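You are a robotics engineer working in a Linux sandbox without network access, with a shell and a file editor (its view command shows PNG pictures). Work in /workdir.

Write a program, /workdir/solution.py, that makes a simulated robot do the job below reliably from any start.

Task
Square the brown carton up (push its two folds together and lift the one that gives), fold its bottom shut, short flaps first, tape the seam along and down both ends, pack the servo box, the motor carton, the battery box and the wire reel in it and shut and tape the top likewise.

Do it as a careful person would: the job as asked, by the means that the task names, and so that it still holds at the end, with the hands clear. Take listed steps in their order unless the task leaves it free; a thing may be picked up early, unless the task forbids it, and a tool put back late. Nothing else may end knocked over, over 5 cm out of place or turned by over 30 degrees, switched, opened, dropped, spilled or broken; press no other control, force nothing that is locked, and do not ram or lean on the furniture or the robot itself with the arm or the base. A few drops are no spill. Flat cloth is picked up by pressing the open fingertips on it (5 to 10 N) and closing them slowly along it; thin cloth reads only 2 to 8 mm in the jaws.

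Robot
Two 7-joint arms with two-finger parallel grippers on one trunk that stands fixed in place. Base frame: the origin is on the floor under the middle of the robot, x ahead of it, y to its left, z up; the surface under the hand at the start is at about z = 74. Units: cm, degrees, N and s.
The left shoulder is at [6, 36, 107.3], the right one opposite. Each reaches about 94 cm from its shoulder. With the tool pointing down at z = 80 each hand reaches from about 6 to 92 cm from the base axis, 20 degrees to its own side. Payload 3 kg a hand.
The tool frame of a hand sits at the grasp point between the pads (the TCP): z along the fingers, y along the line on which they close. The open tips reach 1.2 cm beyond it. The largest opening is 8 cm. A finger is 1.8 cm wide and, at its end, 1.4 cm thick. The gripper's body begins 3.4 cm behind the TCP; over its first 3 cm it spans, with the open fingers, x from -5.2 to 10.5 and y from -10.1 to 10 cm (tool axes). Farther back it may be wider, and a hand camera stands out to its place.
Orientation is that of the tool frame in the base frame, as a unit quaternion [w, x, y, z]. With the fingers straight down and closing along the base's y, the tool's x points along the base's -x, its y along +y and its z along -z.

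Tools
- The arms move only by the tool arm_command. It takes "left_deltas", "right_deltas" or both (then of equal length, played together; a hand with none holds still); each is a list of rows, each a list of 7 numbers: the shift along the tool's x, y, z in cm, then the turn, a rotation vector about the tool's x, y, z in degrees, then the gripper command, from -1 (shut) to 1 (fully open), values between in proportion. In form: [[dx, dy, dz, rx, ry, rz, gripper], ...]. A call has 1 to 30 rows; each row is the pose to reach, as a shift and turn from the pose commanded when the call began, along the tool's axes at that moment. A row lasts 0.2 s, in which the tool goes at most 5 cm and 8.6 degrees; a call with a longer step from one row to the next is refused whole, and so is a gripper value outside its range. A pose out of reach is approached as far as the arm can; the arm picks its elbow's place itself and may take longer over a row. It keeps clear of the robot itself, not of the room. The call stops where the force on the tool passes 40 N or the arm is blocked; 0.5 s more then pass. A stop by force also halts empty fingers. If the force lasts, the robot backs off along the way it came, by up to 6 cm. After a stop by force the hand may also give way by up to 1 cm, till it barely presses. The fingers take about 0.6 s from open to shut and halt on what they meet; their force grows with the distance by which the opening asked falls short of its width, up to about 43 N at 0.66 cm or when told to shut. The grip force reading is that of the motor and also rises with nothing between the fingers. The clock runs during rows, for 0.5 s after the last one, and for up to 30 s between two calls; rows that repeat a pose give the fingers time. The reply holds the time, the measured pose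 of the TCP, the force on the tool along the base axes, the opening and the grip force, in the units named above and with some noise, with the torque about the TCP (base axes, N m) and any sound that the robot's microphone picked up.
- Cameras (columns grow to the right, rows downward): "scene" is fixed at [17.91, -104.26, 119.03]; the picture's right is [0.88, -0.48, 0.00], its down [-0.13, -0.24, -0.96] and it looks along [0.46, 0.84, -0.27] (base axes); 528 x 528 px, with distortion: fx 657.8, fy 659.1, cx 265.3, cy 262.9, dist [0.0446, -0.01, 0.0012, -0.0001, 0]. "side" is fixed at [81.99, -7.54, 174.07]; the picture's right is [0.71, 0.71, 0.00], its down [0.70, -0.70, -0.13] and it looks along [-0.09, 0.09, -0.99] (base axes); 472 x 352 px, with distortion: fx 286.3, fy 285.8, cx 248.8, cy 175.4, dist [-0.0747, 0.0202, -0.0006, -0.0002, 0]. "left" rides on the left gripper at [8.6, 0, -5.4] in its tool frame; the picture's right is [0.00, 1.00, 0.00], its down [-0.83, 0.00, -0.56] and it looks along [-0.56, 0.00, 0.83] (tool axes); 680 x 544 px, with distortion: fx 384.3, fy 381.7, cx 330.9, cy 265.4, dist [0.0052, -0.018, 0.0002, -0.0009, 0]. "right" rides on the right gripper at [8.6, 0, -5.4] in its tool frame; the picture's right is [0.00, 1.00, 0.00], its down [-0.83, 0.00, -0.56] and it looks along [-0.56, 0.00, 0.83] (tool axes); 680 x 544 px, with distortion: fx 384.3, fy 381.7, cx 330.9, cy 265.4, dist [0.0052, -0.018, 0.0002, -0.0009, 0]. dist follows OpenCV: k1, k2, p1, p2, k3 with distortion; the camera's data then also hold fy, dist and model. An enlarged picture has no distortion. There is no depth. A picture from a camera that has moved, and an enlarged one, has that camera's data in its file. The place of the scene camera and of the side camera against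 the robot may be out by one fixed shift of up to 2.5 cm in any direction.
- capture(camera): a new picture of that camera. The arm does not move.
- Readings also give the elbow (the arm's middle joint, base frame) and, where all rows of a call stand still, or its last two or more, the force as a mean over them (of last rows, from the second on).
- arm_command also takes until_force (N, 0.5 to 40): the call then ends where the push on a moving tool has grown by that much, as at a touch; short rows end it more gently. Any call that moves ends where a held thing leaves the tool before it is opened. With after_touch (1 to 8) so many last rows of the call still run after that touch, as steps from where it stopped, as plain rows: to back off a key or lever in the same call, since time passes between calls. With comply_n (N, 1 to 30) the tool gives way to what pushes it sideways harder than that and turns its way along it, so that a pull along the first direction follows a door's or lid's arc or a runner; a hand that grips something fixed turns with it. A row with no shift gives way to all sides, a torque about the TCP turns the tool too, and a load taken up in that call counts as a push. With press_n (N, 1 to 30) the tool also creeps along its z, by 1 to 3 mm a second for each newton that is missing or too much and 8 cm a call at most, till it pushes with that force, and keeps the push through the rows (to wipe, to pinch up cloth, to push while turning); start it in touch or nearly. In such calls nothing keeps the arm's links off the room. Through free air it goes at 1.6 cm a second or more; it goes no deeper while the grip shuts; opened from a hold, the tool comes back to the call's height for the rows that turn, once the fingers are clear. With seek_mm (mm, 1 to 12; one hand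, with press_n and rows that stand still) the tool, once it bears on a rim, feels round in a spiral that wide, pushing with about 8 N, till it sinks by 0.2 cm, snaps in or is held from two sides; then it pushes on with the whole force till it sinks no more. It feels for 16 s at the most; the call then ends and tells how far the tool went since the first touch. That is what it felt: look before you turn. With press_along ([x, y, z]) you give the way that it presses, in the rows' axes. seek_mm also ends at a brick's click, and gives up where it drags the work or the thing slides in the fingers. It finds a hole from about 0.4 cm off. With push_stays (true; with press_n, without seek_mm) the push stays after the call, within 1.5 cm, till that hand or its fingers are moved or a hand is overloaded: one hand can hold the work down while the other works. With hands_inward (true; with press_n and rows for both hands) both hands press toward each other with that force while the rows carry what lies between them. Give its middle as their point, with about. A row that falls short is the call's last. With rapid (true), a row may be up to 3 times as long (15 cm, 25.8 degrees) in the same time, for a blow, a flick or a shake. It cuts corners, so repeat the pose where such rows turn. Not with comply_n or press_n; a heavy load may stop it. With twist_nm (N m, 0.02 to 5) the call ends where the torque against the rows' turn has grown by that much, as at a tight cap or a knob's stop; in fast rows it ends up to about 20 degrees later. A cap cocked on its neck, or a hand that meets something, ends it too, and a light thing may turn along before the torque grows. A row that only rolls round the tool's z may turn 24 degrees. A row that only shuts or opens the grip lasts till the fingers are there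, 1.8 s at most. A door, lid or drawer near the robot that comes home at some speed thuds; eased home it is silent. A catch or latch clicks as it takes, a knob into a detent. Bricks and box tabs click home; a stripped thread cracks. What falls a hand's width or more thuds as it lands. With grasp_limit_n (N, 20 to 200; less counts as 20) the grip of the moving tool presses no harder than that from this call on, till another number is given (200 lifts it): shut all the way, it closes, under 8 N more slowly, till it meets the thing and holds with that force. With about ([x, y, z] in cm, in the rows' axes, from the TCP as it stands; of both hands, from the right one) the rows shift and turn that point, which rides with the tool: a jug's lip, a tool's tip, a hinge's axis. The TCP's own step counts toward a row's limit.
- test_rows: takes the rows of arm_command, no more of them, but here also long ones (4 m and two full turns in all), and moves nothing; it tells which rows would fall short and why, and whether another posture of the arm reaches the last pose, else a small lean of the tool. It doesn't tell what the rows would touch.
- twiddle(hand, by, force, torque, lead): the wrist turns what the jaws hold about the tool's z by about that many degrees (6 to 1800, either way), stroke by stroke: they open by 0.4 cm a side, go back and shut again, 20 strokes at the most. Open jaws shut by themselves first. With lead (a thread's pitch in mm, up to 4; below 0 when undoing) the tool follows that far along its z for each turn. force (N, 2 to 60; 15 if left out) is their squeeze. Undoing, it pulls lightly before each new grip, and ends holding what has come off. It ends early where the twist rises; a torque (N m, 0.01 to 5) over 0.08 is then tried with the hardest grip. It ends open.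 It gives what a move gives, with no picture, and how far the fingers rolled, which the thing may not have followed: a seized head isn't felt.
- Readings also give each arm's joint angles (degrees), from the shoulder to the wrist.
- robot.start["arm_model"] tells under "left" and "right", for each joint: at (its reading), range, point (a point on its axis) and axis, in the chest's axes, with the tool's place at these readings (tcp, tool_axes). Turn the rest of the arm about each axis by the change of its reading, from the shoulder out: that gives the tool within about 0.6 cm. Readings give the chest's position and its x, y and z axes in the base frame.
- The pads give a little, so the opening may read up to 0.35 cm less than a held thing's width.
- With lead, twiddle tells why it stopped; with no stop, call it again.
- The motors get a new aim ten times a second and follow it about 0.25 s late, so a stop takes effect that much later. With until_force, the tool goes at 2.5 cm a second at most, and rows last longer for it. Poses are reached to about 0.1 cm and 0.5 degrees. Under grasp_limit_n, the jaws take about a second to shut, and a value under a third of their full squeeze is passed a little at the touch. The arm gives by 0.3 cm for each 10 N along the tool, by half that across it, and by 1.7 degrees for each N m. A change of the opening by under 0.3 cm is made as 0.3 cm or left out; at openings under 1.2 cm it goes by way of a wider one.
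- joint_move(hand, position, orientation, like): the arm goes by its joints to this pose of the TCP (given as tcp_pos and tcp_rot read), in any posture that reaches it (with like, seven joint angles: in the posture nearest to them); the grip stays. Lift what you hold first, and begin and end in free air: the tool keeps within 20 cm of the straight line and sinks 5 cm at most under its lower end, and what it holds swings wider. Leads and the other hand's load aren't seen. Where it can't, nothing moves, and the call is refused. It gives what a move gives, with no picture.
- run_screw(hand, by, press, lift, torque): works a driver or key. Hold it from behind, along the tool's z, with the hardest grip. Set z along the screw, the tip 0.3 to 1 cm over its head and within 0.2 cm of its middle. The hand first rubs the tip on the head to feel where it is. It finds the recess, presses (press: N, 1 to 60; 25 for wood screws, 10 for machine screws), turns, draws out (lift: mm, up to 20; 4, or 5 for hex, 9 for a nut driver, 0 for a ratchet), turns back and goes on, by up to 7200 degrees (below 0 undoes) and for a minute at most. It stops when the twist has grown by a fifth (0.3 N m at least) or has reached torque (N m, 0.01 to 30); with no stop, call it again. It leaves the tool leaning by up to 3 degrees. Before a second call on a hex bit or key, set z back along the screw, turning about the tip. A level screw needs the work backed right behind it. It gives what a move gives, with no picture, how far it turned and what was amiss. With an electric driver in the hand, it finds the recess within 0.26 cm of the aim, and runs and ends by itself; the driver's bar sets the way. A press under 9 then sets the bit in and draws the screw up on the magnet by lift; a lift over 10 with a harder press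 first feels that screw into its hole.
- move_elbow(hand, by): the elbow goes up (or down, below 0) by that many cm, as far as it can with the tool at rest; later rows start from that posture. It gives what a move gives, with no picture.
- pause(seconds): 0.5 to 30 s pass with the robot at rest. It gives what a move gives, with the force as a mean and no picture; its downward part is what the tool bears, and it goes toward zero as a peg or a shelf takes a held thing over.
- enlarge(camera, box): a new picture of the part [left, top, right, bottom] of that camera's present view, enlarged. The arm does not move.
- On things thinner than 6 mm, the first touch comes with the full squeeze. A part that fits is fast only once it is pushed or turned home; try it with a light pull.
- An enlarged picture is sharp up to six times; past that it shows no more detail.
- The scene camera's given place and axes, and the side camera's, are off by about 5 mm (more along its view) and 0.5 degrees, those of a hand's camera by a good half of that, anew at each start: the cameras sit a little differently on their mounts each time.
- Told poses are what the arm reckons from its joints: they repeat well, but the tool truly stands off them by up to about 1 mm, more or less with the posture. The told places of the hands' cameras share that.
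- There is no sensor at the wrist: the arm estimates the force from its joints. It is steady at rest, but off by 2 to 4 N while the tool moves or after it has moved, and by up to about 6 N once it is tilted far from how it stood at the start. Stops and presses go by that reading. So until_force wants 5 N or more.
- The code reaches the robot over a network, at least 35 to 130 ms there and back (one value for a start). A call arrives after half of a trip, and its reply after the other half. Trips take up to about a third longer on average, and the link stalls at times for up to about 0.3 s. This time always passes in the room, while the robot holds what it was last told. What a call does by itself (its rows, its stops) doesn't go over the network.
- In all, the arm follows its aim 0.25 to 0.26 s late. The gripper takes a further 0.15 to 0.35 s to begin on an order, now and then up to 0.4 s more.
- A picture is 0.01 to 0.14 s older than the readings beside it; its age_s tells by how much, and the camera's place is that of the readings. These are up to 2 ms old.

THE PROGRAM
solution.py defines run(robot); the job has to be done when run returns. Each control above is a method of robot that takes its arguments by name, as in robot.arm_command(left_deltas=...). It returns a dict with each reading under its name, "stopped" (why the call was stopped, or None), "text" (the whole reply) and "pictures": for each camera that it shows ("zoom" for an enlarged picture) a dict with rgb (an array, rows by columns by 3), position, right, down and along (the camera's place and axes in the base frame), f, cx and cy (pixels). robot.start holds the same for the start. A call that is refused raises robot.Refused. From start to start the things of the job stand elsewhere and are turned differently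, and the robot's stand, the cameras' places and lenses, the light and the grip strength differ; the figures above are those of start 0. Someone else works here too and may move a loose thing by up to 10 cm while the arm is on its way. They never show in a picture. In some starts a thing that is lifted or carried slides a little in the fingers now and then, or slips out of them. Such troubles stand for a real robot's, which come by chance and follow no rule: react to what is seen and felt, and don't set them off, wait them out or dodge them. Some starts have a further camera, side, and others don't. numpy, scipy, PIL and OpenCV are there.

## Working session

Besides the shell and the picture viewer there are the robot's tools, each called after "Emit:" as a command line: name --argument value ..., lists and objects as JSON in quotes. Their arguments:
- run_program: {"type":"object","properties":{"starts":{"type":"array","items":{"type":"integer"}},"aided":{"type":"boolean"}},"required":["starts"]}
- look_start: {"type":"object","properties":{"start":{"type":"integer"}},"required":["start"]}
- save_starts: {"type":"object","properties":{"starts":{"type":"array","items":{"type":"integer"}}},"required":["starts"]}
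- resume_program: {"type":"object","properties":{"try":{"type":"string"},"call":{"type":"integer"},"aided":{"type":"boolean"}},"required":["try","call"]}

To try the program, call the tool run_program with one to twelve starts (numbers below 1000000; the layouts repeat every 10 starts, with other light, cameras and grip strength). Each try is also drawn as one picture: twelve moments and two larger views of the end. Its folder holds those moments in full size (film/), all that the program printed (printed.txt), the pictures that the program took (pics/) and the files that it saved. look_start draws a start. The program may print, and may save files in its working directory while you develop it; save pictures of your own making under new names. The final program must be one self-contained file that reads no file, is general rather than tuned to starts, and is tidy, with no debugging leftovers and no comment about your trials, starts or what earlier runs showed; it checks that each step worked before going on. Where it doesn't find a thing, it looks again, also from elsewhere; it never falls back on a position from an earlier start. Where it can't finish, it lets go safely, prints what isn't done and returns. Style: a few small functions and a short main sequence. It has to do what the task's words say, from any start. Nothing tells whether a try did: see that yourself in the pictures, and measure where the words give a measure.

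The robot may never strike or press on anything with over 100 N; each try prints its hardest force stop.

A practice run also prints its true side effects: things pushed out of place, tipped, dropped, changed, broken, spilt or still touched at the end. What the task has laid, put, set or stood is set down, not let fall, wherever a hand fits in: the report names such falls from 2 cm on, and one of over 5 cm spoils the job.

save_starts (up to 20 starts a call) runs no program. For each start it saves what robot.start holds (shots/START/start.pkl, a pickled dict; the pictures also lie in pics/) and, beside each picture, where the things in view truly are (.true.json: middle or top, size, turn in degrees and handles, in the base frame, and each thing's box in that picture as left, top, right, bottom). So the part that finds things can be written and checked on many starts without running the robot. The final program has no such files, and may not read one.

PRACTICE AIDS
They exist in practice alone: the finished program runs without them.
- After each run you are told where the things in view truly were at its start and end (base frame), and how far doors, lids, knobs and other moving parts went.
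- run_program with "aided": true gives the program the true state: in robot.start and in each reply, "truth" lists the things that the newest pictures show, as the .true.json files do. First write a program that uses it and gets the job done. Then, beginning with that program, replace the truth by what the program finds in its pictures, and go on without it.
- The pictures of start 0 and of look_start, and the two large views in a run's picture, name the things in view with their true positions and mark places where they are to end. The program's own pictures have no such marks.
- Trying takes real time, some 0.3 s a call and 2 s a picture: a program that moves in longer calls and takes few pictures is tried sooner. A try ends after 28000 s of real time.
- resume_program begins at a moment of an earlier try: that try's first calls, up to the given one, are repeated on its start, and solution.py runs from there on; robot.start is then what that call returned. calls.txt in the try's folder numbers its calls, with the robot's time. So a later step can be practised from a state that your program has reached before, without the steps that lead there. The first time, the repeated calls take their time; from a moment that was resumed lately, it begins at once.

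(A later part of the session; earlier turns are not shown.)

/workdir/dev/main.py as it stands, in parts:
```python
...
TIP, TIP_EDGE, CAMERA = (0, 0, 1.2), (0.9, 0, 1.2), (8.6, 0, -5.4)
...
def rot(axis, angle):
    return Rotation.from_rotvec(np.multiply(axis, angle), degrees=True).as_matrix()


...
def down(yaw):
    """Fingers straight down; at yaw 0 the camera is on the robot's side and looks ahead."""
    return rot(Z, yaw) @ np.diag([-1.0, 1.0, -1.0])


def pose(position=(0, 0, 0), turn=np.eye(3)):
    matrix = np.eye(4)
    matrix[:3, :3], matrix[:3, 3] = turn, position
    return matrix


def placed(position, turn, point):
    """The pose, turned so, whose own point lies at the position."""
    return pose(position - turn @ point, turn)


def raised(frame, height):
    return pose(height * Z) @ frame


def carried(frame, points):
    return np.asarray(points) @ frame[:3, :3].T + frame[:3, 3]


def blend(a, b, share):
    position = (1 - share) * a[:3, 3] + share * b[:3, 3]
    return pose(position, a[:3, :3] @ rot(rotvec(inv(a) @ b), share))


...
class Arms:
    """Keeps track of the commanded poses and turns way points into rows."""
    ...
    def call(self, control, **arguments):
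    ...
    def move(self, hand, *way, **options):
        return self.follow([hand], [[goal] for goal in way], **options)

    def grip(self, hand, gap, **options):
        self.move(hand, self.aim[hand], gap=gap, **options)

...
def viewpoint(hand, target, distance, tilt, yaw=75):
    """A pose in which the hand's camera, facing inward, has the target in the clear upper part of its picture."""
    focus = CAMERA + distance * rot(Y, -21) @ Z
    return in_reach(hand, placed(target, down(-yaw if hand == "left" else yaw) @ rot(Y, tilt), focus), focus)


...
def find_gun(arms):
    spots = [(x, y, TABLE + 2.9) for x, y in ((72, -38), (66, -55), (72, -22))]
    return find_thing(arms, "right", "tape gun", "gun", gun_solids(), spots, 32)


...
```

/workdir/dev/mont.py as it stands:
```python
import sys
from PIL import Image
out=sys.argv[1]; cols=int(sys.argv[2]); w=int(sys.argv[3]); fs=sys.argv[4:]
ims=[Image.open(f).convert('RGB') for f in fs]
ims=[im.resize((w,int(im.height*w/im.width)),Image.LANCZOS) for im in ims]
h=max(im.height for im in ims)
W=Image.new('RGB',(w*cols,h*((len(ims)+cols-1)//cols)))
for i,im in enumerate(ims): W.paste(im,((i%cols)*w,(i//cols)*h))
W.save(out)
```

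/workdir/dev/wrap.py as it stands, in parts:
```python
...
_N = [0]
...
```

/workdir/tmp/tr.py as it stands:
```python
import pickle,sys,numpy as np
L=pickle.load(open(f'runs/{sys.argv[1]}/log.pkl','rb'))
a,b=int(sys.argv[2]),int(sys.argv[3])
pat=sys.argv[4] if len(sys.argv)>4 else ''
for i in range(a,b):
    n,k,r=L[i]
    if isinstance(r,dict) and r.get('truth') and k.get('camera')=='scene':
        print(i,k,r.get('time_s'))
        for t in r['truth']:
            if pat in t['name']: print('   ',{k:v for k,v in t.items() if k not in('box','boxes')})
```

View /workdir/tmp/m.jpg

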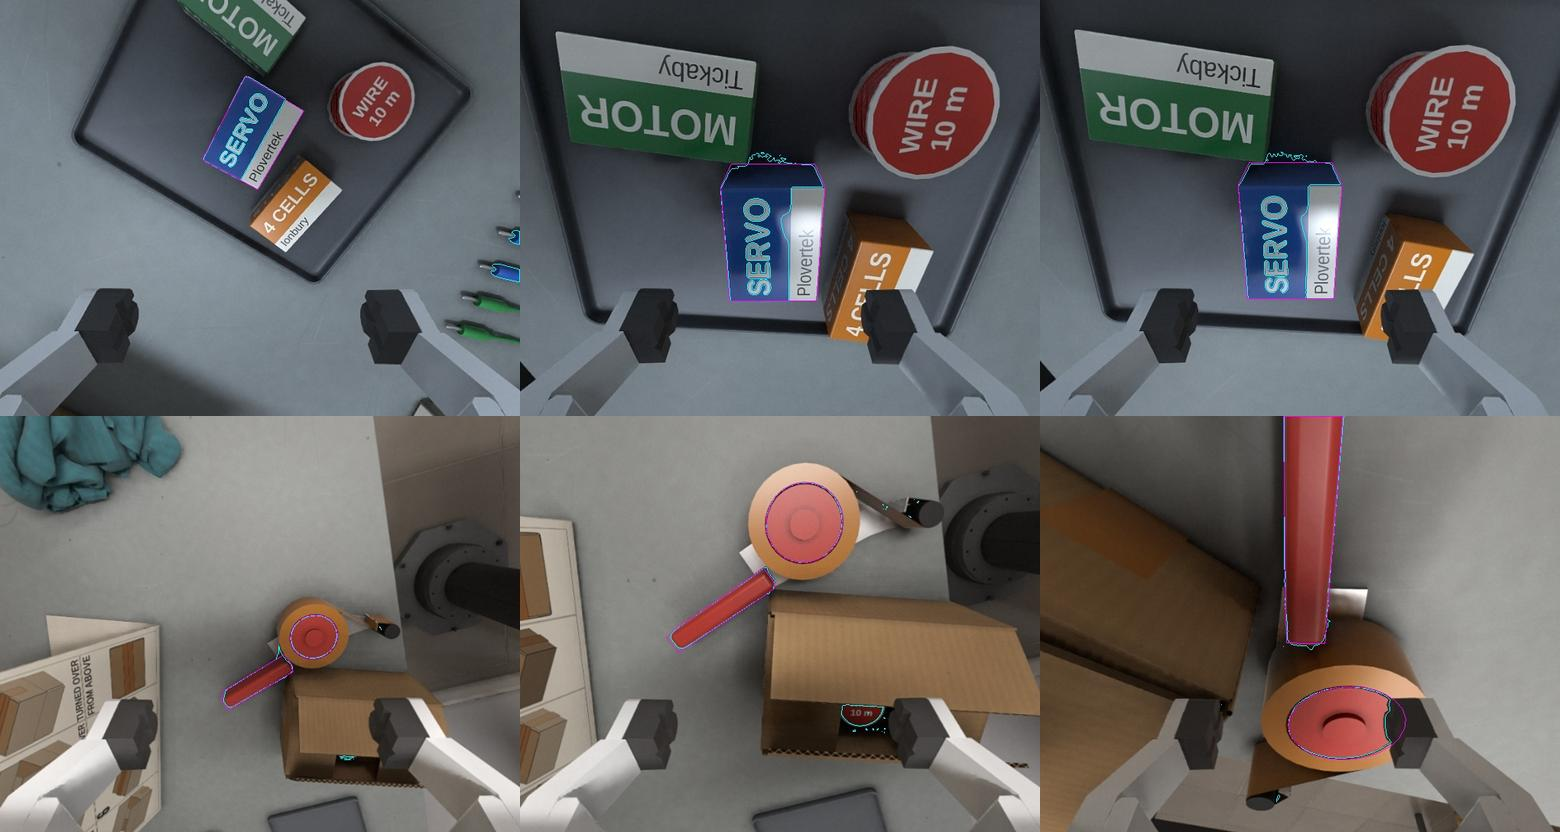

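```bash
cd /workdir
for r in 51 53 54 57; do echo == $r; grep -n "TOP\|CONTRAST" runs/048_start$r/detail.txt | cut -c1-150; done; grep -n -A48 "== tape the bottom" runs/048_start54/detail.txt | cut -c1-190 | tail -40
```

```text
== 51
144:TOP 0.55
173:CONTRAST [0.55 0.56 0.47 0.5  0.54 0.56] [0.15 0.15 0.45 0.47 0.5  0.49]
432:TOP 0.55
462:CONTRAST [0.52 0.57 0.46 0.5  0.52 0.55] [ 0.21 -0.    0.44  0.47  0.5   0.51]
496:TOP 0.55
525:CONTRAST [0.52 0.58 0.46 0.51 0.52 0.55] [0.23 0.25 0.44 0.47 0.49 0.51]
== 53
143:TOP 0.55
174:CONTRAST [0.53 0.6  0.47 0.5  0.54 0.57] [0.15 0.17 0.44 0.47 0.5  0.51]
394:TOP 0.55
423:CONTRAST [0.5  0.58 0.47 0.52 0.52 0.56] [0.23 0.25 0.44 0.47 0.49 0.53]
== 54
144:TOP 0.55
174:CONTRAST [0.54 0.56 0.46 0.51 0.54 0.57] [0.14 0.16 0.43 0.45 0.48 0.49]
396:TOP 0.3
424:CONTRAST [0.49 0.57 0.47 0.5  0.53 0.55] [ 0.19 -0.    0.42  0.46  0.48  0.5 ]
460:TOP 0.55
489:CONTRAST [0.48 0.55 0.46 0.51 0.53 0.54] [0.22 0.23 0.42 0.45 0.47 0.49]
== 57
144:TOP 0.55
174:CONTRAST [0.53 0.56 0.46 0.5  0.53 0.56] [0.16 0.16 0.44 0.47 0.48 0.5 ]
434:TOP 0.55
463:CONTRAST [0.51 0.57 0.47 0.5  0.53 0.55] [0.22 0.25 0.45 0.47 0.5  0.5 ]
119-  fit29 gun [-0.5   0.14] overlap 0.900 (0.1s)
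120-  #127 t209 take_gun:725  r[ 70.  -29.1  76.8] F[1 2 2] g6.0
121-  #128 t211 take_gun:726  r[ 70.  -29.1  76.9] F[1 2 2] g2.19 G38
122-  #129 t213 tape:741  r[ 68.  -29.1  90.8] F[ 1  1 -4] g2.19 G38
123-  #130 t219 tape:743  r[ 84.8  -7.6 111.7] F[ 2 -1 -2] g2.19 G38
124-   MOVED red tape gun [ 73.6 -27.1  76.9] -> [ 85.9  -8.  108. ] 159.0 90
125-   HELD red tape gun [-3.48  1.78 -0.04] yaw 159.0 tilt 90
126-  #132 t221 lay_tape:684  l[ 59.5   1.2 103.4] F[ 0 -2  0] g8.0
127-  #133 t223 lay_tape:685 joint_move l[ 59.5   1.2 103.4] F[ 0 -2 -1] g8.0
128-  #134 t224 lay_tape:686  l[59.6  1.2 99.2] F[ 1 -2  0] g8.0
129-  #135 t226 lay_tape:687  l[59.5  1.1 93.4] F[ 1 -2 11] g5.92
130-  #136 t228 lay_tape:688  r[ 86.6  -8.2 102.5] F[ 0  0 -1] g2.19 G38
131-  #137 t229 lay_tape:689  r[ 85.7  -8.  102.6] F[ 2  0 -2] g2.19 G38
132-  #138 t230 lay_tape:689  r[ 85.5  -7.8 102.6] F[ 1  0 -2] g2.19 G38
133-  #139 t230 lay_tape:689  r[ 85.3  -7.8 102.6] F[ 2 -1 -2] g2.19 G38
134-  #140 t231 lay_tape:689  r[ 85.1  -7.7 102.6] F[ 2 -1 -1] g2.19 G38
135-  #141 t232 lay_tape:689  r[ 84.8  -7.6 102.6] F[ 3  0 -1] g2.19 G38
136-  #142 t233 lay_tape:689  r[ 84.6  -7.5 102.6] F[ 4  0 -2] g2.19 G38
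137-  #143 t233 lay_tape:689  r[ 84.5  -7.5 102.6] F[ 6 -2 -2] g2.19 G38 heard=rip
138-  #144 t238 lay_tape:690  r[ 82.7  -6.8 109.2] F[ 2  0 -3] g2.19 G38 heard=rip
139-  #145 t239 lay_tape:691  r[ 82.6  -6.8 108.8] F[ 2  1 -2] g2.19 G38
140-  #146 t240 lay_tape:691  r[ 82.6  -6.8 108.7] F[ 3  0 -2] g2.19 G38
141-  #147 t240 lay_tape:691  r[ 82.6  -6.8 108.4] F[ 2 -1 -2] g2.19 G38
142-  #148 t241 lay_tape:691  r[ 82.6  -6.8 108.2] F[2 0 0] g2.19 G39
143-  #149 t242 lay_tape:691  r[ 82.6  -6.8 108.1] F[3 0 5] g2.19 G37 heard=rip
144-TOP 0.55
145-  #150 t244 lay_tape:693  r[ 79.6  -5.8 108.1] F[ 7 -3  8] g2.19 G38 heard=rip
146-  #151 t248 lay_tape:694  l[65.6  5.  95.4] F[ 1 -3 -1] g6.0
147-  #152 t249 lay_tape:695  l[65.7  5.  93.3] F[-4 -2 10] g6.02
148-  #153 t256 lay_tape:696  r[ 53.4   3.4 110.2] F[ 3  0 -4] g2.19 G38 heard=rip, rip, rip, rip
149-  #154 t260 lay_tape:697  r[ 37.1   9.  101.4] F[ 1 -1  1] g2.19 G38
150-  #155 t262 lay_tape:698  r[ 37.6   8.8 101.4] F[ 1  0 -2] g2.19 G38
151-  #156 t262 lay_tape:698  r[ 37.8   8.8 101.5] F[ 1  0 -3] g2.19 G38
152-  #157 t263 lay_tape:698  r[ 38.1   8.7 101.4] F[ 1  0 -2] g2.19 G38
153-  #158 t264 lay_tape:698  r[ 38.4   8.6 101.5] F[ 1  0 -2] g2.19 G38
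154-  #159 t265 lay_tape:698  r[ 38.5   8.6 101.5] F[-2  1  0] g2.19 G38
155-  #160 t265 lay_tape:698  r[ 38.6   8.6 101.4] F[-4  2  0] g2.19 G38 heard=rip
156-  #161 t267 lay_tape:699  r[38.8  8.5 99. ] F[-5  2  2] g2.19 G38 heard=rip
157-  #162 t271 lay_tape:700  r[ 44.2   6.6 103.7] F[-2  0 -4] g2.19 G38 heard=snap
158-  #163 t272 lay_tape:701  r[ 40.3   8.  103.6] F[ 3 -1 -1] g2.19 G39
```

```bash
cd /workdir && python3 dev/mont.py tmp/m.jpg 3 520 runs/047_start46/fit088.jpg runs/047_start46/fit089.jpg runs/047_start46/fit090.jpg; grep -n "fit8[6-9]\|fit9[0-2]\|MOVED red" runs/047_start46/detail.txt | tail -12
```

```text
381:   MOVED red tape gun [ 50.5  -0.6 107.1] -> [ 81.9 -40.2  76.9] -19.0 0
392:   MOVED red tape gun [ 81.9 -40.2  76.9] -> [ 86.1 -14.6 100.8] 157.0 90
441:   MOVED red tape gun [ 86.1 -14.6 100.8] -> [ 81.8 -40.2  76.9] -19.0 0
444:  fit86 gun [-0.44  0.04] overlap 0.925 (0.1s)
447:  fit87 gun [ 1.7  -0.09 -1.96] overlap 0.941 (0.1s)
451:  fit88 gun [ 1.74 -0.1  -1.44] overlap 0.915 (0.1s)
452:   MOVED red tape gun [ 81.8 -40.3  76.9] -> [ 86.  -14.7 100.8] 157.0 90
482:  fit89 gun [ 1.67 -0.13 -1.4 ] overlap 0.925 (0.1s)
483:   MOVED red tape gun [ 86.  -14.7 100.8] -> [50.6 -0.4 99.5] -21.0 90
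496:  fit90 card [ 64.64  -6.05  68.    91.96  94.62 100.29  97.34] overlap 0.942 (0.6s)
498:  fit91 gun [ 86.29 -21.12  71.39] overlap 0.390 (0.1s)
500:  fit92 gun [  83.66  -40.9  -107.63] overlap 0.912 (0.1s)
```

View /workdir/tmp/m.jpg

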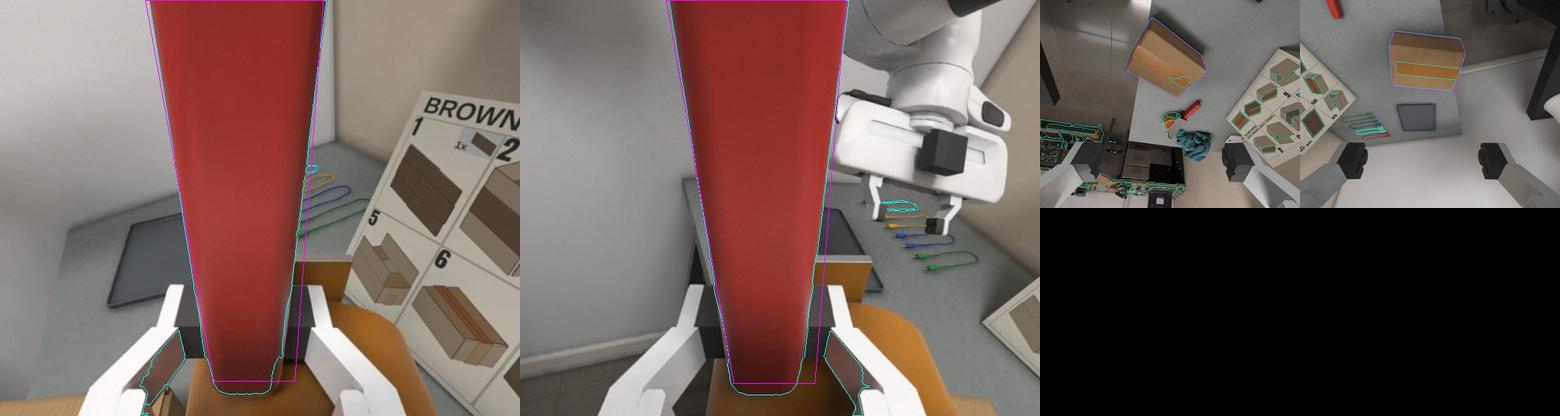

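```bash
cd /workdir && sed -n 392,426p runs/048_start54/detail.txt | cut -c1-170; cat > tmp/pic.py <<'E'
import pickle,sys,cv2,numpy as np
L=pickle.load(open(f'runs/{sys.argv[1]}/log.pkl','rb'))
ims=[]
for a in sys.argv[2:]:
    n,k,r=L[int(a)]
    for c,p in r['pictures'].items():
        if c==k.get('camera'): ims.append(cv2.resize(p['rgb'],(680,544)))
while len(ims)%2 and len(ims)>1: ims.append(0*ims[0])
im=np.vstack([np.hstack(ims[i:i+2]) for i in range(0,len(ims),2)])
cv2.imwrite('tmp/m.jpg',im[...,::-1])
E
```

```text
  #415 t675 lay_tape:691  r[ 83.3  -8.4 101.1] F[ 3  0 -1] g2.19 G38
  #416 t676 lay_tape:691  r[ 83.3  -8.3 100.9] F[ 2 -1  0] g2.19 G38
  #417 t676 lay_tape:691  r[ 83.3  -8.3 100.7] F[ 2 -2  3] g2.19 G38
  #418 t677 lay_tape:691  r[ 83.4  -8.3 100.6] F[ 4 -2  7] g2.19 G38 heard=snap, rip
TOP 0.3
  #419 t679 lay_tape:693  r[ 80.4  -7.3 100.7] F[ 8 -2  8] g2.19 G37 heard=rip
  #420 t683 lay_tape:694  l[66.5  3.8 88. ] F[ 0 -3 -2] g5.97 heard=rip
  #421 t684 lay_tape:695  l[66.6  3.9 85.9] F[0 0 9] g5.97
  #422 t691 lay_tape:696  r[ 54.2   2.4 102.6] F[ 4  0 -3] g2.19 G37 heard=rip, rip, rip, rip
  #423 t696 lay_tape:697  r[38.   8.4 94.1] F[ 3 -2 -2] g2.19 G38
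  #424 t697 lay_tape:698  r[38.6  8.2 94.2] F[ 0 -1 -2] g2.19 G38
  #425 t698 lay_tape:698  r[38.9  8.2 94.2] F[ 1 -1 -2] g2.19 G39
  #426 t698 lay_tape:698  r[39.1  8.  94.2] F[ 1 -1 -2] g2.19 G38
  #427 t699 lay_tape:698  r[39.3  8.  94.1] F[ 0 -2 -2] g2.19 G38
  #428 t700 lay_tape:698  r[39.4  8.  94.1] F[-3  0 -1] g2.19 G38 heard=rip
  #429 t702 lay_tape:699  r[39.5  7.9 91.6] F[-2  2 -1] g2.19 G38 heard=rip
  #430 t705 lay_tape:700  r[44.8  5.9 96.4] F[-3  1 -4] g2.19 G38 heard=snap
  #431 t707 lay_tape:701  r[41.2  7.2 96.2] F[ 3 -1 -4] g2.19 G38
  #432 t709 lay_tape:702  l[68.8 10.  96. ] F[ 0 -2  1] g5.97
  #433 t710 lay_tape:703  r[ 48.2   4.6 102.6] F[ 2  0 -2] g2.19 G39
   MOVED red tape gun [ 86.6  -9.4 100.7] -> [50.7  3.8 99.7] -22.0 90
   HELD red tape gun [-3.48  1.78  0.07] yaw -22.0 tilt 90
  #435 t717 tape:747  r[ 67.  -31.7  95.7] F[ 1 -1 -4] g2.19 G38
  #436 t719 tape:747  r[ 70.2 -29.3  80. ] F[ 1 -1 -3] g2.19 G38
  #437 t721 tape:748  r[ 70.1 -29.3  77. ] F[1 0 0] g2.19 G38 stopped=stopped in row 1 (right hand): the force on the tool changed by as much as was asked; the commanded 
  #438 t722 tape:749  r[ 70.1 -29.3  77. ] F[ 0 -1  2] g5.98
  #439 t724 tape:750  r[ 70.3 -29.4  91.9] F[ 2  0 -1] g5.98
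  #440 t727 rest:317  l[ 59.8  16.5 121.3] F[ 0 -2  0] g7.97 r[ 60.  -18.8 121.3] F[1 1 1] g7.98
  #441 t728 rest:319 joint_move l[ 59.8  16.5 121.3] F[ 1 -2  0] g7.97
  #442 t730 rest:319 joint_move r[ 59.8 -18.8 121.2] F[1 2 1] g7.98
  fit69 card [64.56 -1.34 69.34 90.94 85.89 82.21 95.08] overlap 0.942 (0.9s)
  #446 t734 is_taped:708  l[49.6  4.3 97.5] F[-2 -1  0] g7.97 r[79.5 -7.  97.6] F[0 1 0] g7.98
CONTRAST [0.49 0.57 0.47 0.5  0.53 0.55] [ 0.19 -0.    0.42  0.46  0.48  0.5 ]
  #449 t738 rest:317  l[ 59.7  16.4 121.3] F[ 0 -3  2] g7.97 r[ 59.8 -18.8 121.3] F[1 1 2] g7.98
  #450 t740 rest:319 joint_move l[ 59.7  16.4 121.3] F[ 0 -3  1] g7.97
```

```bash
cd /workdir && sed -n 378,392p runs/048_start54/detail.txt | cut -c1-170; python3 tmp/pic.py 048_start54 447 448; sed -n 416,434p runs/048_start51/detail.txt | cut -c1-170; sed -n 434,462p runs/048_start51/detail.txt | grep heard | cut -c1-170; cat runs/048_start54/printed.txt | tail -5
```

```text
  #401 t656 lay_tape:684  l[60.4  0.1 96. ] F[ 1 -1  2] g7.97
  #402 t658 lay_tape:685 joint_move l[60.4  0.2 96. ] F[-1 -2 -1] g7.97
  #403 t659 lay_tape:686  l[60.4  0.2 92. ] F[ 0 -2 -1] g7.97
  #404 t661 lay_tape:687  l[60.4  0.2 85.9] F[-2  1 10] g5.92
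  #405 t663 lay_tape:688  r[87.3 -9.8 95.2] F[ 0 -1 -2] g2.19 G38
  #406 t664 lay_tape:689  r[86.4 -9.4 95.2] F[ 4 -1 -2] g2.19 G38
  #407 t665 lay_tape:689  r[86.2 -9.3 95.2] F[ 4 -1 -2] g2.19 G38
  #408 t665 lay_tape:689  r[85.9 -9.3 95.3] F[ 2  0 -2] g2.19 G38
  #409 t666 lay_tape:689  r[85.7 -9.2 95.3] F[ 2  0 -2] g2.19 G38
  #410 t667 lay_tape:689  r[85.5 -9.  95.3] F[ 2 -1 -3] g2.19 G38
  #411 t668 lay_tape:689  r[85.2 -9.1 95.3] F[ 4 -2 -3] g2.19 G38 heard=rip
  #412 t672 lay_tape:690  r[ 83.3  -8.3 101.8] F[ 4 -1 -4] g2.19 G38
  #413 t673 lay_tape:691  r[ 83.3  -8.3 101.5] F[ 3 -1 -3] g2.19 G38
  #414 t674 lay_tape:691  r[ 83.3  -8.3 101.3] F[ 3 -1 -2] g2.19 G38
  #415 t675 lay_tape:691  r[ 83.3  -8.4 101.1] F[ 3  0 -1] g2.19 G38
  #443 t717 lay_tape:684  l[59.6 -4.1 96. ] F[ 2  2 -1] g7.99
  #444 t719 lay_tape:685 joint_move l[59.7 -4.  96. ] F[ 3  3 -1] g7.99
  #445 t720 lay_tape:686  l[59.7 -4.1 92. ] F[3 2 0] g7.99
  #446 t722 lay_tape:687  l[59.7 -4.2 86. ] F[2 2 8] g6.1
  #447 t724 lay_tape:688  r[ 86.4 -14.5  95.2] F[ 0  1 -3] g2.18 G38
  #448 t725 lay_tape:689  r[ 85.5 -14.2  95.3] F[ 2  1 -3] g2.18 G39
  #449 t726 lay_tape:689  r[ 85.3 -14.1  95.3] F[ 2  1 -3] g2.18 G38
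  #450 t726 lay_tape:689  r[ 85.1 -13.9  95.3] F[ 2  1 -3] g2.18 G39
  #451 t727 lay_tape:689  r[ 84.9 -13.9  95.2] F[ 1  1 -3] g2.18 G39
  #452 t728 lay_tape:689  r[ 84.7 -13.8  95.2] F[ 2  1 -3] g2.18 G39 heard=rip
  #453 t733 lay_tape:690  r[ 82.5 -13.  101.8] F[ 1  2 -3] g2.18 G38
  #454 t734 lay_tape:691  r[ 82.5 -13.  101.6] F[ 0  2 -3] g2.18 G39
  #455 t734 lay_tape:691  r[ 82.5 -13.  101.3] F[ 0  1 -2] g2.18 G38
  #456 t735 lay_tape:691  r[ 82.5 -13.  101.1] F[ 1  1 -2] g2.18 G39
  #457 t736 lay_tape:691  r[ 82.5 -13.  100.9] F[ 0  1 -1] g2.18 G38
  #458 t737 lay_tape:691  r[ 82.5 -13.  100.7] F[0 1 2] g2.18 G39 heard=snap, rip
TOP 0.55
  #459 t739 lay_tape:693  r[ 79.6 -11.9 100.8] F[ 5 -1  6] g2.18 G39 heard=rip
  #460 t743 lay_tape:694  l[65.9 -0.5 88.1] F[2 1 0] g6.05
  #462 t750 lay_tape:696  r[ 53.7  -1.7 102.8] F[ 1  2 -4] g2.18 G39 heard=rip, rip, rip, rip
  #470 t761 lay_tape:698  r[39.3  3.8 94.2] F[-6  4 -1] g2.18 G39 heard=rip
  #471 t763 lay_tape:699  r[39.4  3.8 91.6] F[-6  6  0] g2.18 G39 heard=rip
  #472 t766 lay_tape:700  r[44.7  1.7 96.3] F[-4  3 -2] g2.21 G39 heard=snap
pack the motor carton: the motor carton is not in the fingers
Done: the carton is packed and taped.
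```

View /workdir/tmp/m.jpg

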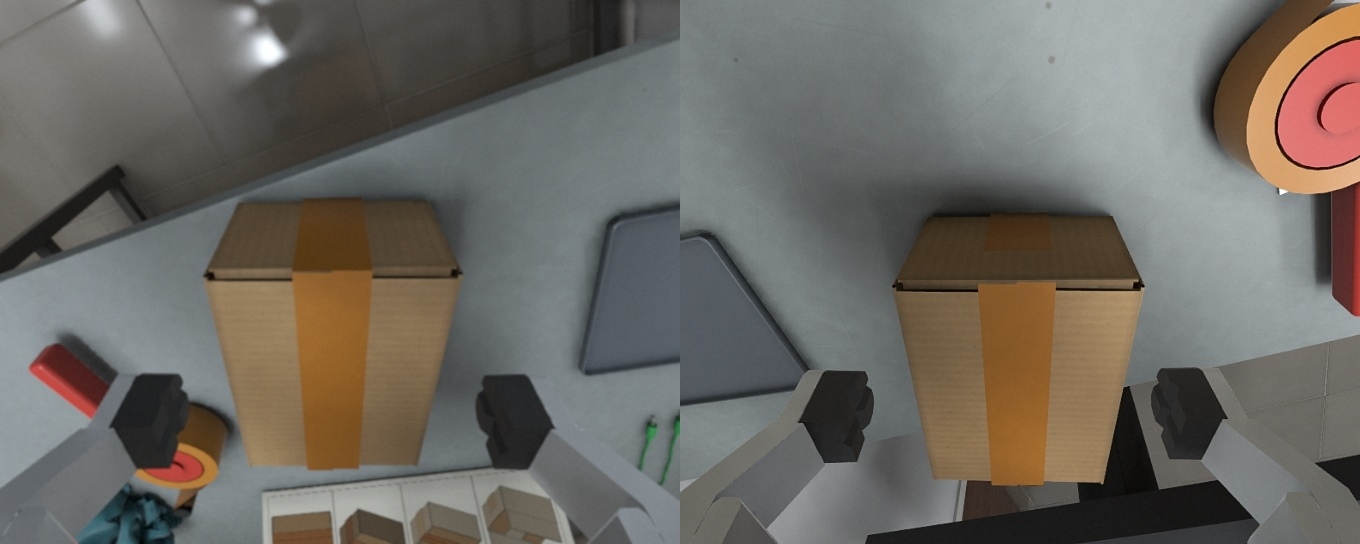

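```bash
cd /workdir && for r in runs/048_start*; do echo $r; grep "lay_tape" $r/detail.txt | awk '{split($3,a,":"); ln=a[2]; h=""; if (match($0,/heard=.*/)) h=substr($0,RSTART+6); if (ln==688) printf "\n  "; if (h!="") {match($0,/F\[[^]]*\]/); printf "%s:%s%s ", ln, h, substr($0,RSTART,RLENGTH)}}' | sed 's/  */ /g'; echo; done
```

```text
runs/048_start49

 689:ripF[ 4 1 -2] 690:ripF[-1 2 -2] 691:ripF[-1 3 3] 693:ripF[4 1 5] 696:rip, rip, rip, ripF[ 0 1 -4] 698:ripF[-5 4 -2] 699:ripF[-6 5 0] 700:snapF[-4 5 -4] 
runs/048_start51

 689:ripF[ 6 0 -3] 690:ripF[ 3 1 -4] 691:ripF[3 2 2] 693:ripF[6 0 5] 696:rip, rip, rip, ripF[ 2 1 -4] 698:ripF[-3 2 -4] 699:ripF[-4 2 -2] 700:snapF[-2 2 -5] 
 689:ripF[ 2 1 -3] 691:snap, ripF[0 1 2] 693:ripF[ 5 -1 6] 696:rip, rip, rip, ripF[ 1 2 -4] 698:ripF[-6 4 -1] 699:ripF[-6 6 0] 700:snapF[-4 3 -2] 
 689:ripF[ 4 1 -1] 690:ripF[ 0 2 -4] 691:ripF[2 2 3] 693:ripF[ 5 -1 8] 696:rip, rip, rip, ripF[ 2 3 -4] 698:ripF[-4 4 -4] 699:ripF[-5 3 -2] 700:snapF[-4 3 -4] 
runs/048_start53

 689:ripF[ 3 2 -4] 690:ripF[-2 1 -3] 691:ripF[0 0 5] 693:ripF[ 4 0 13] 696:rip, rip, rip, ripF[ 0 4 -1] 698:ripF[-7 3 -2] 699:ripF[-9 5 0] 700:snapF[-6 5 -4] 
 689:ripF[ 2 0 -4] 690:ripF[-1 3 -5] 691:ripF[0 3 4] 693:ripF[4 0 9] 696:rip, rip, rip, ripF[-4 3 -2] 698:ripF[-5 5 0] 699:ripF[-9 5 2] 700:snapF[-5 4 -4] 
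runs/048_start54

 689:ripF[ 6 -2 -2] 690:ripF[ 2 0 -3] 691:ripF[3 0 5] 693:ripF[ 7 -3 8] 696:rip, rip, rip, ripF[ 3 0 -4] 698:ripF[-4 2 0] 699:ripF[-5 2 2] 700:snapF[-2 0 -4] 
 689:ripF[ 4 -2 -3] 691:snap, ripF[ 4 -2 7] 693:ripF[ 8 -2 8] 694:ripF[ 0 -3 -2] 696:rip, rip, rip, ripF[ 4 0 -3] 698:ripF[-3 0 -1] 699:ripF[-2 2 -1] 700:snapF[-3 1 -4] 
 689:ripF[ 8 -2 -2] 690:ripF[ 3 -2 -2] 691:ripF[3 0 2] 693:ripF[ 5 -1 6] 696:rip, rip, rip, ripF[ 3 -1 -4] 698:ripF[-3 3 0] 699:ripF[-5 3 2] 700:snapF[-3 0 -4] 
runs/048_start55

 689:ripF[ 6 -3 -3] 690:ripF[ 1 -2 -3] 691:ripF[ 1 -3 4] 693:ripF[ 5 -4 7] 696:rip, rip, rip, ripF[ 1 -2 -4] 698:ripF[-5 0 -4] 699:ripF[-6 1 -2] 700:snapF[-3 1 -5] 
runs/048_start57

 689:ripF[ 3 0 -7] 690:ripF[-1 1 -7] 691:ripF[ 1 -1 -1] 693:ripF[ 5 -3 4] 696:rip, rip, rip, ripF[-1 0 -7] 698:ripF[-6 2 -8] 699:ripF[-8 4 -6] 700:snapF[-6 1 -8] 
 689:ripF[ 3 -3 -8] 690:ripF[-2 0 -7] 691:ripF[ 0 0 -1] 693:ripF[ 4 -1 4] 696:rip, rip, rip, ripF[-1 0 -6] 698:ripF[-7 1 -6] 699:ripF[-7 2 -5] 700:snapF[-5 2 -7] 
```

```bash
cd /workdir && sed -n 496,520p runs/047_start46/detail.txt | cut -c1-150; python3 dev/mont.py tmp/m.jpg 2 680 runs/047_start46/fit092.jpg runs/047_start46/fit093.jpg; python3 tmp/tr.py 047_start46 500 560 gun | head -8
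```

```text
  fit90 card [ 64.64  -6.05  68.    91.96  94.62 100.29  97.34] overlap 0.942 (0.6s)
  #523 t829 find_thing:365  r[ 72.8 -34.6 114.1] F[ 2  1 -1] g7.99
  fit91 gun [ 86.29 -21.12  71.39] overlap 0.390 (0.1s)
  #525 t831 find_thing:365  r[ 82.4 -17.8 101.1] F[-1  0  0] g7.99
  fit92 gun [  83.66  -40.9  -107.63] overlap 0.912 (0.1s)
  #527 t833 find_thing:365  r[ 82.9 -36.5 101.1] F[ 0  0 -1] g7.99
  fit93 gun [ 86.51 -20.73  71.62] overlap 0.366 (0.1s)
  #529 t835 find_thing:365  r[ 82.5 -17.5 100.9] F[1 0 0] g7.99
  fit94 gun [  83.63  -40.93 -107.11] overlap 0.908 (0.1s)
  #531 t837 find_thing:365  r[ 66.9 -51.7 114.1] F[0 1 1] g7.99
  fit95 gun [ 81.5  -34.68  42.71] overlap 0.304 (0.1s)
  #533 t841 find_thing:365  r[ 81.6 -30.4 101.4] F[1 0 0] g7.99
  fit96 gun [ 86.16 -21.3   71.51] overlap 0.405 (0.1s)
  #535 t843 find_thing:365  r[ 82.3 -18.  101. ] F[1 1 0] g7.99
  fit97 gun [  83.52  -40.89 -107.59] overlap 0.909 (0.1s)
  #537 t845 find_thing:365  r[ 83.  -36.5 101.2] F[ 0  3 -1] g7.99
  fit98 gun [ 86.56 -20.77  71.3 ] overlap 0.365 (0.1s)
  #539 t847 find_thing:365  r[ 72.8 -18.7 114.1] F[1 0 1] g7.99
  fit99 gun [  83.14  -41.28 -108.58] overlap 0.708 (0.2s)
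  #541 t850 find_thing:365  r[ 82.8 -36.9 101.1] F[ 0 -1 -2] g7.99
  fit100 gun [ 86.56 -20.78  71.16] overlap 0.363 (0.1s)
  #543 t852 find_thing:365  r[ 82.5 -17.6 101. ] F[ 0  0 -3] g7.99
  fit101 gun [  83.53  -40.88 -107.74] overlap 0.909 (0.1s)
  #545 t854 find_thing:365  r[ 82.7 -36.7 101.2] F[0 0 1] g7.99
  fit102 gun [ 86.46 -20.73  71.36] overlap 0.364 (0.2s)
509 {'camera': 'scene'} None
    {'name': 'red tape gun', 'centre': [50.6, -0.4, 99.5], 'size': [30.7, 12.5, 5.8], 'yaw': -21.0, 'tilt': 90, 'foot_top_z': [83.1, 116.0], 'handles': [[46.8, 1.1, 108.1]]}
522 {'camera': 'scene'} None
558 {'camera': 'scene'} None
```

View /workdir/tmp/m.jpg

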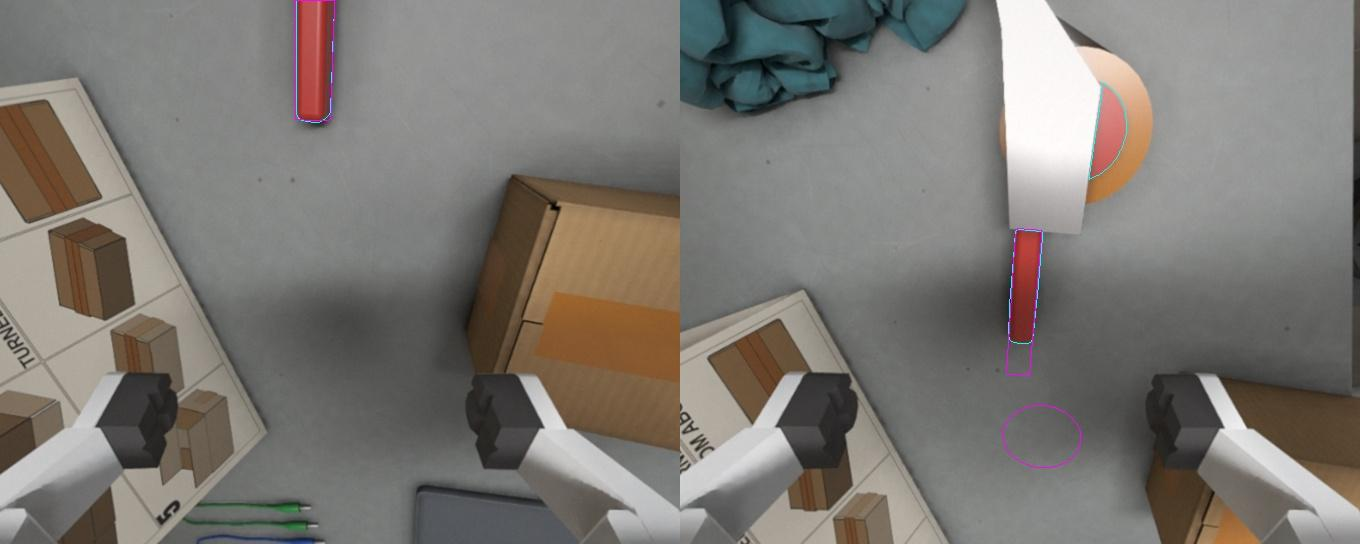

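```bash
cd /workdir && cat > dev/x7.py <<'E'

def _gun(arms, tag):
    r = arms.call('capture', camera='scene')
    t = [t for t in r.get('truth', []) if 'gun' in t['name']]
    print(tag, [{k: v for k, v in x.items() if k in ('centre', 'yaw', 'tilt', 'foot_top_z', 'handles')} for x in t], 'M', arms.now['right_moment'])
    cv2.imwrite(f'g_{_N[0]:03d}_{tag}.jpg', r['pictures']['scene']['rgb'][..., ::-1])

def hanging(frame, face, pitch, tilt, yaw):
    """hand on the handle's end, the gun raised about its nose"""
    end = placed((15.3, 0, -2.9), rot(Y, pitch), (15.3, 0, -2.9)) @ pose((-14, -1.85 * face, 0))
    return frame @ pose(end[:3, 3], rot(Y, -tilt) @ down(yaw))

def flip(arms, gun, face, home, to, yaw):
    start = hanging(gun, face, 0, 0, yaw)
    arms.move('right', raised(start, 12), raised(start, 4), gap=5)
    arms.move('right', start, until_force=10)
    arms.grip('right', 0, grasp_limit_n=20)
    _gun(arms, 'gripped')
    arms.move('right', *[hanging(gun, face, e, 0, yaw) for e in np.linspace(0, 30, 4)], step=2)
    _gun(arms, 'e30')
    arms.move('right', *[hanging(gun, face, e, 0, yaw) for e in np.linspace(30, 70, 5)], step=2)
    _gun(arms, 'e70')
    arms.move('right', raised(arms.aim['right'], 8), step=2)
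    _gun(arms, 'hang')
    yaw2 = yaw + (0 if face == to else 180)
    top = raised(hanging(home, to, 70, 0, yaw2), 8)
    arms.move('right', blend(arms.aim['right'], top, 0.0) @ pose(turn=rot(Z, -90 if yaw == 0 else 90)) if face != to else top, top)
    _gun(arms, 'turned')
    arms.move('right', raised(hanging(home, to, 70, 45, yaw2), 8), step=2, turn=5)
    _gun(arms, 'tilted')
    arms.move('right', hanging(home, to, 70, 45, yaw2), step=1)
    _gun(arms, 'down')
    arms.move('right', *[hanging(home, to, e, e * 45 / 70, yaw2) for e in np.linspace(70, 30, 5)], step=2)
    _gun(arms, 'b30')
    arms.move('right', *[hanging(home, to, e, e * 45 / 70, yaw2) for e in np.linspace(30, 0, 4)], step=1.5)
    _gun(arms, 'b0')
    arms.grip('right', 5)
    arms.move('right', raised(arms.aim['right'], 15))
    _gun(arms, 'free')

def run(robot):
    arms = Arms(robot)
    home = find_gun(arms)
    _gun(arms, 'start')
    views = []
    flip(arms, home, 1, home, -1, 0)
    for h, yaw in ((45, 75), (32, 75), (32, 0), (32, 160)):
        arms.move('right', viewpoint('right', home[:3, 3], h, 17, yaw), gap=8)
        r = arms.call('capture', camera='right'); views.append((r['pictures']['right'], r.get('truth')))
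    pickle.dump((home, views), open('views.pkl', 'wb'))
    for face in (-1, 1):
        hub = placed(carried(home, (3.7, 0.85 * face, 2.9)), down(70) @ rot(Y, -10), TIP)
        arms.move('right', raised(hub, 10), raised(hub, 2), gap=0)
        arms.move('right', raised(hub, -1.5), until_force=8)
        at = arms.aim['right']
        _gun(arms, 'pressed')
        arms.move('right', pose((-6, 0, 0)) @ at, step=1, press_n=15)
        _gun(arms, 'dragged')
        arms.move('right', at, step=1, press_n=15)
        _gun(arms, 'back')
        arms.move('right', raised(arms.aim['right'], 12))
        if face == -1: flip(arms, home, -1, home, 1, 180)
E
cat dev/main.py dev/wrap.py dev/x7.py > solution.py
```

```text
(no output)
```

Emit:
run_program --starts '[3]' --aided true

```text
start 3: the program ran to its end; ended at 114 s after 76 calls; force stops 0; side effects: none; picture: runs/049_start3/film.png
truly, at the start (base frame, cm): brown carton middle [67.0, 2.4, 74.2], turned -81.0 degrees; servo box middle [74.5, 27.1, 76.1], turned -174.0 degrees; brown carton inside top [62.6, 1.7, 81.8], turned -81.0 degrees; motor carton middle [65.7, 27.0, 75.9], turned -92.0 degrees; battery box middle [74.1, 37.8, 76.0], turned 177.0 degrees; wire reel middle [65.1, 37.6, 76.0], turned -178.0 degrees; brown carton back bottom flap middle [60.7, -13.8, 75.1], turned to 0.0 degrees (shut 90.0, open 0.0); brown carton front bottom flap middle [58.2, 1.0, 74.2], turned to 0.0 degrees (shut 90.0, open 0.0); brown carton left bottom flap middle [58.0, 4.5, 74.8], turned to 0.0 degrees (shut 90.0, open 0.0); brown carton right bottom flap middle [61.6, -17.2, 74.4], turned to -0.0 degrees (shut 90.0, open 0.0); brown carton back wall middle [69.4, -12.4, 75.1], turned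 to 178.0 degrees (shut 90.0, open 0.0); brown carton left wall middle [66.4, 5.9, 74.8], turned to 2.0 degrees (shut 90.0, open 0.0); brown carton right wall middle [70.0, -15.9, 74.4], turned to 2.0 degrees (shut 90.0, open 0.0); spares tray middle [69.9, 32.4, 74.6], turned -178.0 degrees; brown carton back top flap middle [78.2, -10.9, 75.1], turned to 0.0 degrees (shut 90.0, open 0.0); brown carton front top flap middle [75.7, 3.9, 74.2], turned to 0.0 degrees (shut 90.0, open 0.0)
truly, at the end (base frame, cm): brown carton middle [67.0, 2.4, 74.2], turned -81.0 degrees; servo box middle [74.5, 27.1, 76.1], turned -174.0 degrees; brown carton inside top [62.6, 1.7, 81.8], turned -81.0 degrees; motor carton middle [65.7, 27.0, 75.9], turned -92.0 degrees; battery box middle [74.1, 37.8, 76.0], turned 177.0 degrees; wire reel middle [65.1, 37.6, 76.0], turned -178.0 degrees; red tape gun middle [74.0, -32.2, 76.9], turned 2.0 degrees; brown carton right top flap middle [78.4, -14.5, 74.4], turned to -0.0 degrees (shut 90.0, open 0.0); brown carton right wall middle [70.0, -15.9, 74.4], turned to 2.0 degrees (shut 90.0, open 0.0); brown carton back wall middle [69.4, -12.4, 75.1], turned to 178.0 degrees (shut 90.0, open 0.0); brown carton back top flap middle [78.2, -10.9, 75.1], turned to 0.0 degrees (shut 90.0, open 0.0); brown carton right bottom flap middle [61.6, -17.2, 74.4], turned to -0.0 degrees (shut 90.0, open 0.0); brown carton back bottom flap middle [60.7, -13.8, 75.1], turned to 0.0 degrees (shut 90.0, open 0.0); teal t-shirt middle [93.2, -50.7, 78.4], its own corners (two of the hem, then the upper outer ends) [[92.4, -41.3, 74.4], [95.2, -51.8, 74.2], [80.3, -42.7, 75.2], [99.2, -43.8, 74.1]], the middle of its top edge [90.0, -61.8, 74.4], 12%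 lying open; spares tray middle [69.9, 32.4, 74.6], turned -178.0 degrees; brown carton front top flap middle [75.7, 3.9, 74.2], turned to 0.0 degrees (shut 90.0, open 0.0)
truly, parts that move: brown carton back bottom flap turns from 90 (shut) to 0 (open) degrees: 0 at the start, 0 to 0 on the way, 0 at the end; brown carton front bottom flap turns from 90 (shut) to 0 (open) degrees: 0 at the start, 0 to 0 on the way, 0 at the end; brown carton left bottom flap turns from 90 (shut) to 0 (open) degrees: 0 at the start, 0 to 0 on the way, 0 at the end; brown carton right bottom flap turns from 90 (shut) to 0 (open) degrees: -0 at the start, -0 to -0 on the way, -0 at the end; brown carton back wall turns from 90 (shut) to 0 (open) degrees: 178 at the start, 178 to 178 on the way, 178 at the end; brown carton left wall turns from 90 (shut) to 0 (open) degrees: 2 at the start, 2 to 2 on the way, 2 at the end; brown carton right wall turns from 90 (shut) to 0 (open) degrees: 2 at the start, 2 to 2 on the way, 2 at the end; brown carton back top flap turns from 90 (shut) to 0 (open) degrees: 0 at the start, 0 to 0 on the way, 0 at the end
2, -29.6, 97.6]]}] M [-0.07, 0.03, -0.18]
  #54 t83 flip:980  r[ 81.  -29.7 110.5] F[ 0 -1 -5] g2.2 G20
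hang [{'centre': [84.1, -31.3, 96.6], 'yaw': 3.0, 'tilt': 110, 'foot_top_z': [81.2, 112.1], 'handles': [[80.9, -29.7, 105.4]]}] M [0.3, 0.17, 0.01]
  #56 t88 flip:984  r[ 81.3 -33.3 110.6] F[-1  0 -4] g2.2 G20
turned [{'centre': [79.5, -31.8, 96.5], 'yaw': -176.0, 'tilt': 104, 'foot_top_z': [80.9, 112.1], 'handles': [[81.9, -33.3, 105.6]]}] M [-0.18, -0.13, -0.12]
  #58 t91 flip:986  r[ 81.3 -33.3 110.6] F[-2 -2 -2] g2.2 G20
tilted [{'centre': [85.5, -31.4, 97.1], 'yaw': 3.0, 'tilt': 79, 'foot_top_z': [81.4, 112.7], 'handles': [[83.8, -33.2, 106.3]]}] M [0.01, 0.3, 0.31]
  #60 t94 flip:988  r[ 81.2 -33.4 102.8] F[-2  0  4] g2.2 G20
down [{'centre': [85.6, -31.5, 89.3], 'yaw': 1.0, 'tilt': 79, 'foot_top_z': [73.7, 105.0], 'handles': [[83.8, -33.3, 98.5]]}] M [-0.04, -0.13, 0.04]
  #62 t97 flip:990  r[ 64.6 -34.   91.3] F[-2 -2  1] g2.2 G20
b30 [{'centre': [77.6, -31.9, 84.6], 'yaw': 2.0, 'tilt': 34, 'foot_top_z': [73.5, 95.6], 'handles': [[69.9, -33.9, 89.8]]}] M [0.06, -0.3, 0.02]
  #64 t100 flip:992  r[ 59.4 -34.2  76.9] F[ 0 -2 -1] g2.2 G20
b0 [{'centre': [74.2, -32.0, 77.7], 'yaw': 2.0, 'tilt': 3, 'foot_top_z': [74.0, 81.4], 'handles': [[65.0, -34.1, 78.2]]}] M [0.0, -0.01, -0.13]
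  #66 t101 flip:994  r[ 59.4 -34.2  76.9] F[ 1 -1  0] g4.99
  #67 t103 flip:995  r[ 59.3 -34.3  91.9] F[ 0 -1 -1] g4.99
free [{'centre': [73.8, -32.3, 76.9], 'yaw': 2.0, 'tilt': 0, 'foot_top_z': [74.0, 79.8], 'handles': [[64.5, -34.4, 76.9]]}] M [0.31, -0.05, -0.05]
  #69 t106 run:1010  r[ 76.8 -30.9  83.1] F[0 0 0] g0.0 G22
  #70 t108 run:1011  r[ 76.8 -31.1  81.1] F[0 0 0] g0.0 G22 stopped=stopped in row 1 (right hand): the force on the tool changed by as much as was asked; the commanded pose now lies on the row's line, as far along as the tool got
pressed [{'centre': [73.9, -32.3, 76.9], 'yaw': 2.0, 'tilt': 0, 'foot_top_z': [74.0, 79.8], 'handles': [[64.6, -34.4, 76.9]]}] M [0.09, -0.05, -0.13]
  #72 t110 run:1014  r[ 71.3 -30.8  81.1] F[ 6  1 17] g0.0 G22
dragged [{'centre': [68.5, -32.1, 76.9], 'yaw': 2.0, 'tilt': 0, 'foot_top_z': [74.0, 79.8], 'handles': [[59.2, -34.1, 76.9]]}] M [0.01, -0.19, 0.06]
  #74 t112 run:1016  r[ 76.9 -30.8  81.1] F[-6  0 13] g0.0 G22
back [{'centre': [74.0, -32.2, 76.9], 'yaw': 2.0, 'tilt': 0, 'foot_top_z': [74.0, 79.8], 'handles': [[64.7, -34.2, 76.9]]}] M [-0.02, -0.16, -0.28]
  #76 t113 run:1018  r[ 76.9 -30.8  92.3] F[-1 -1 -1] g0.0 G22
```

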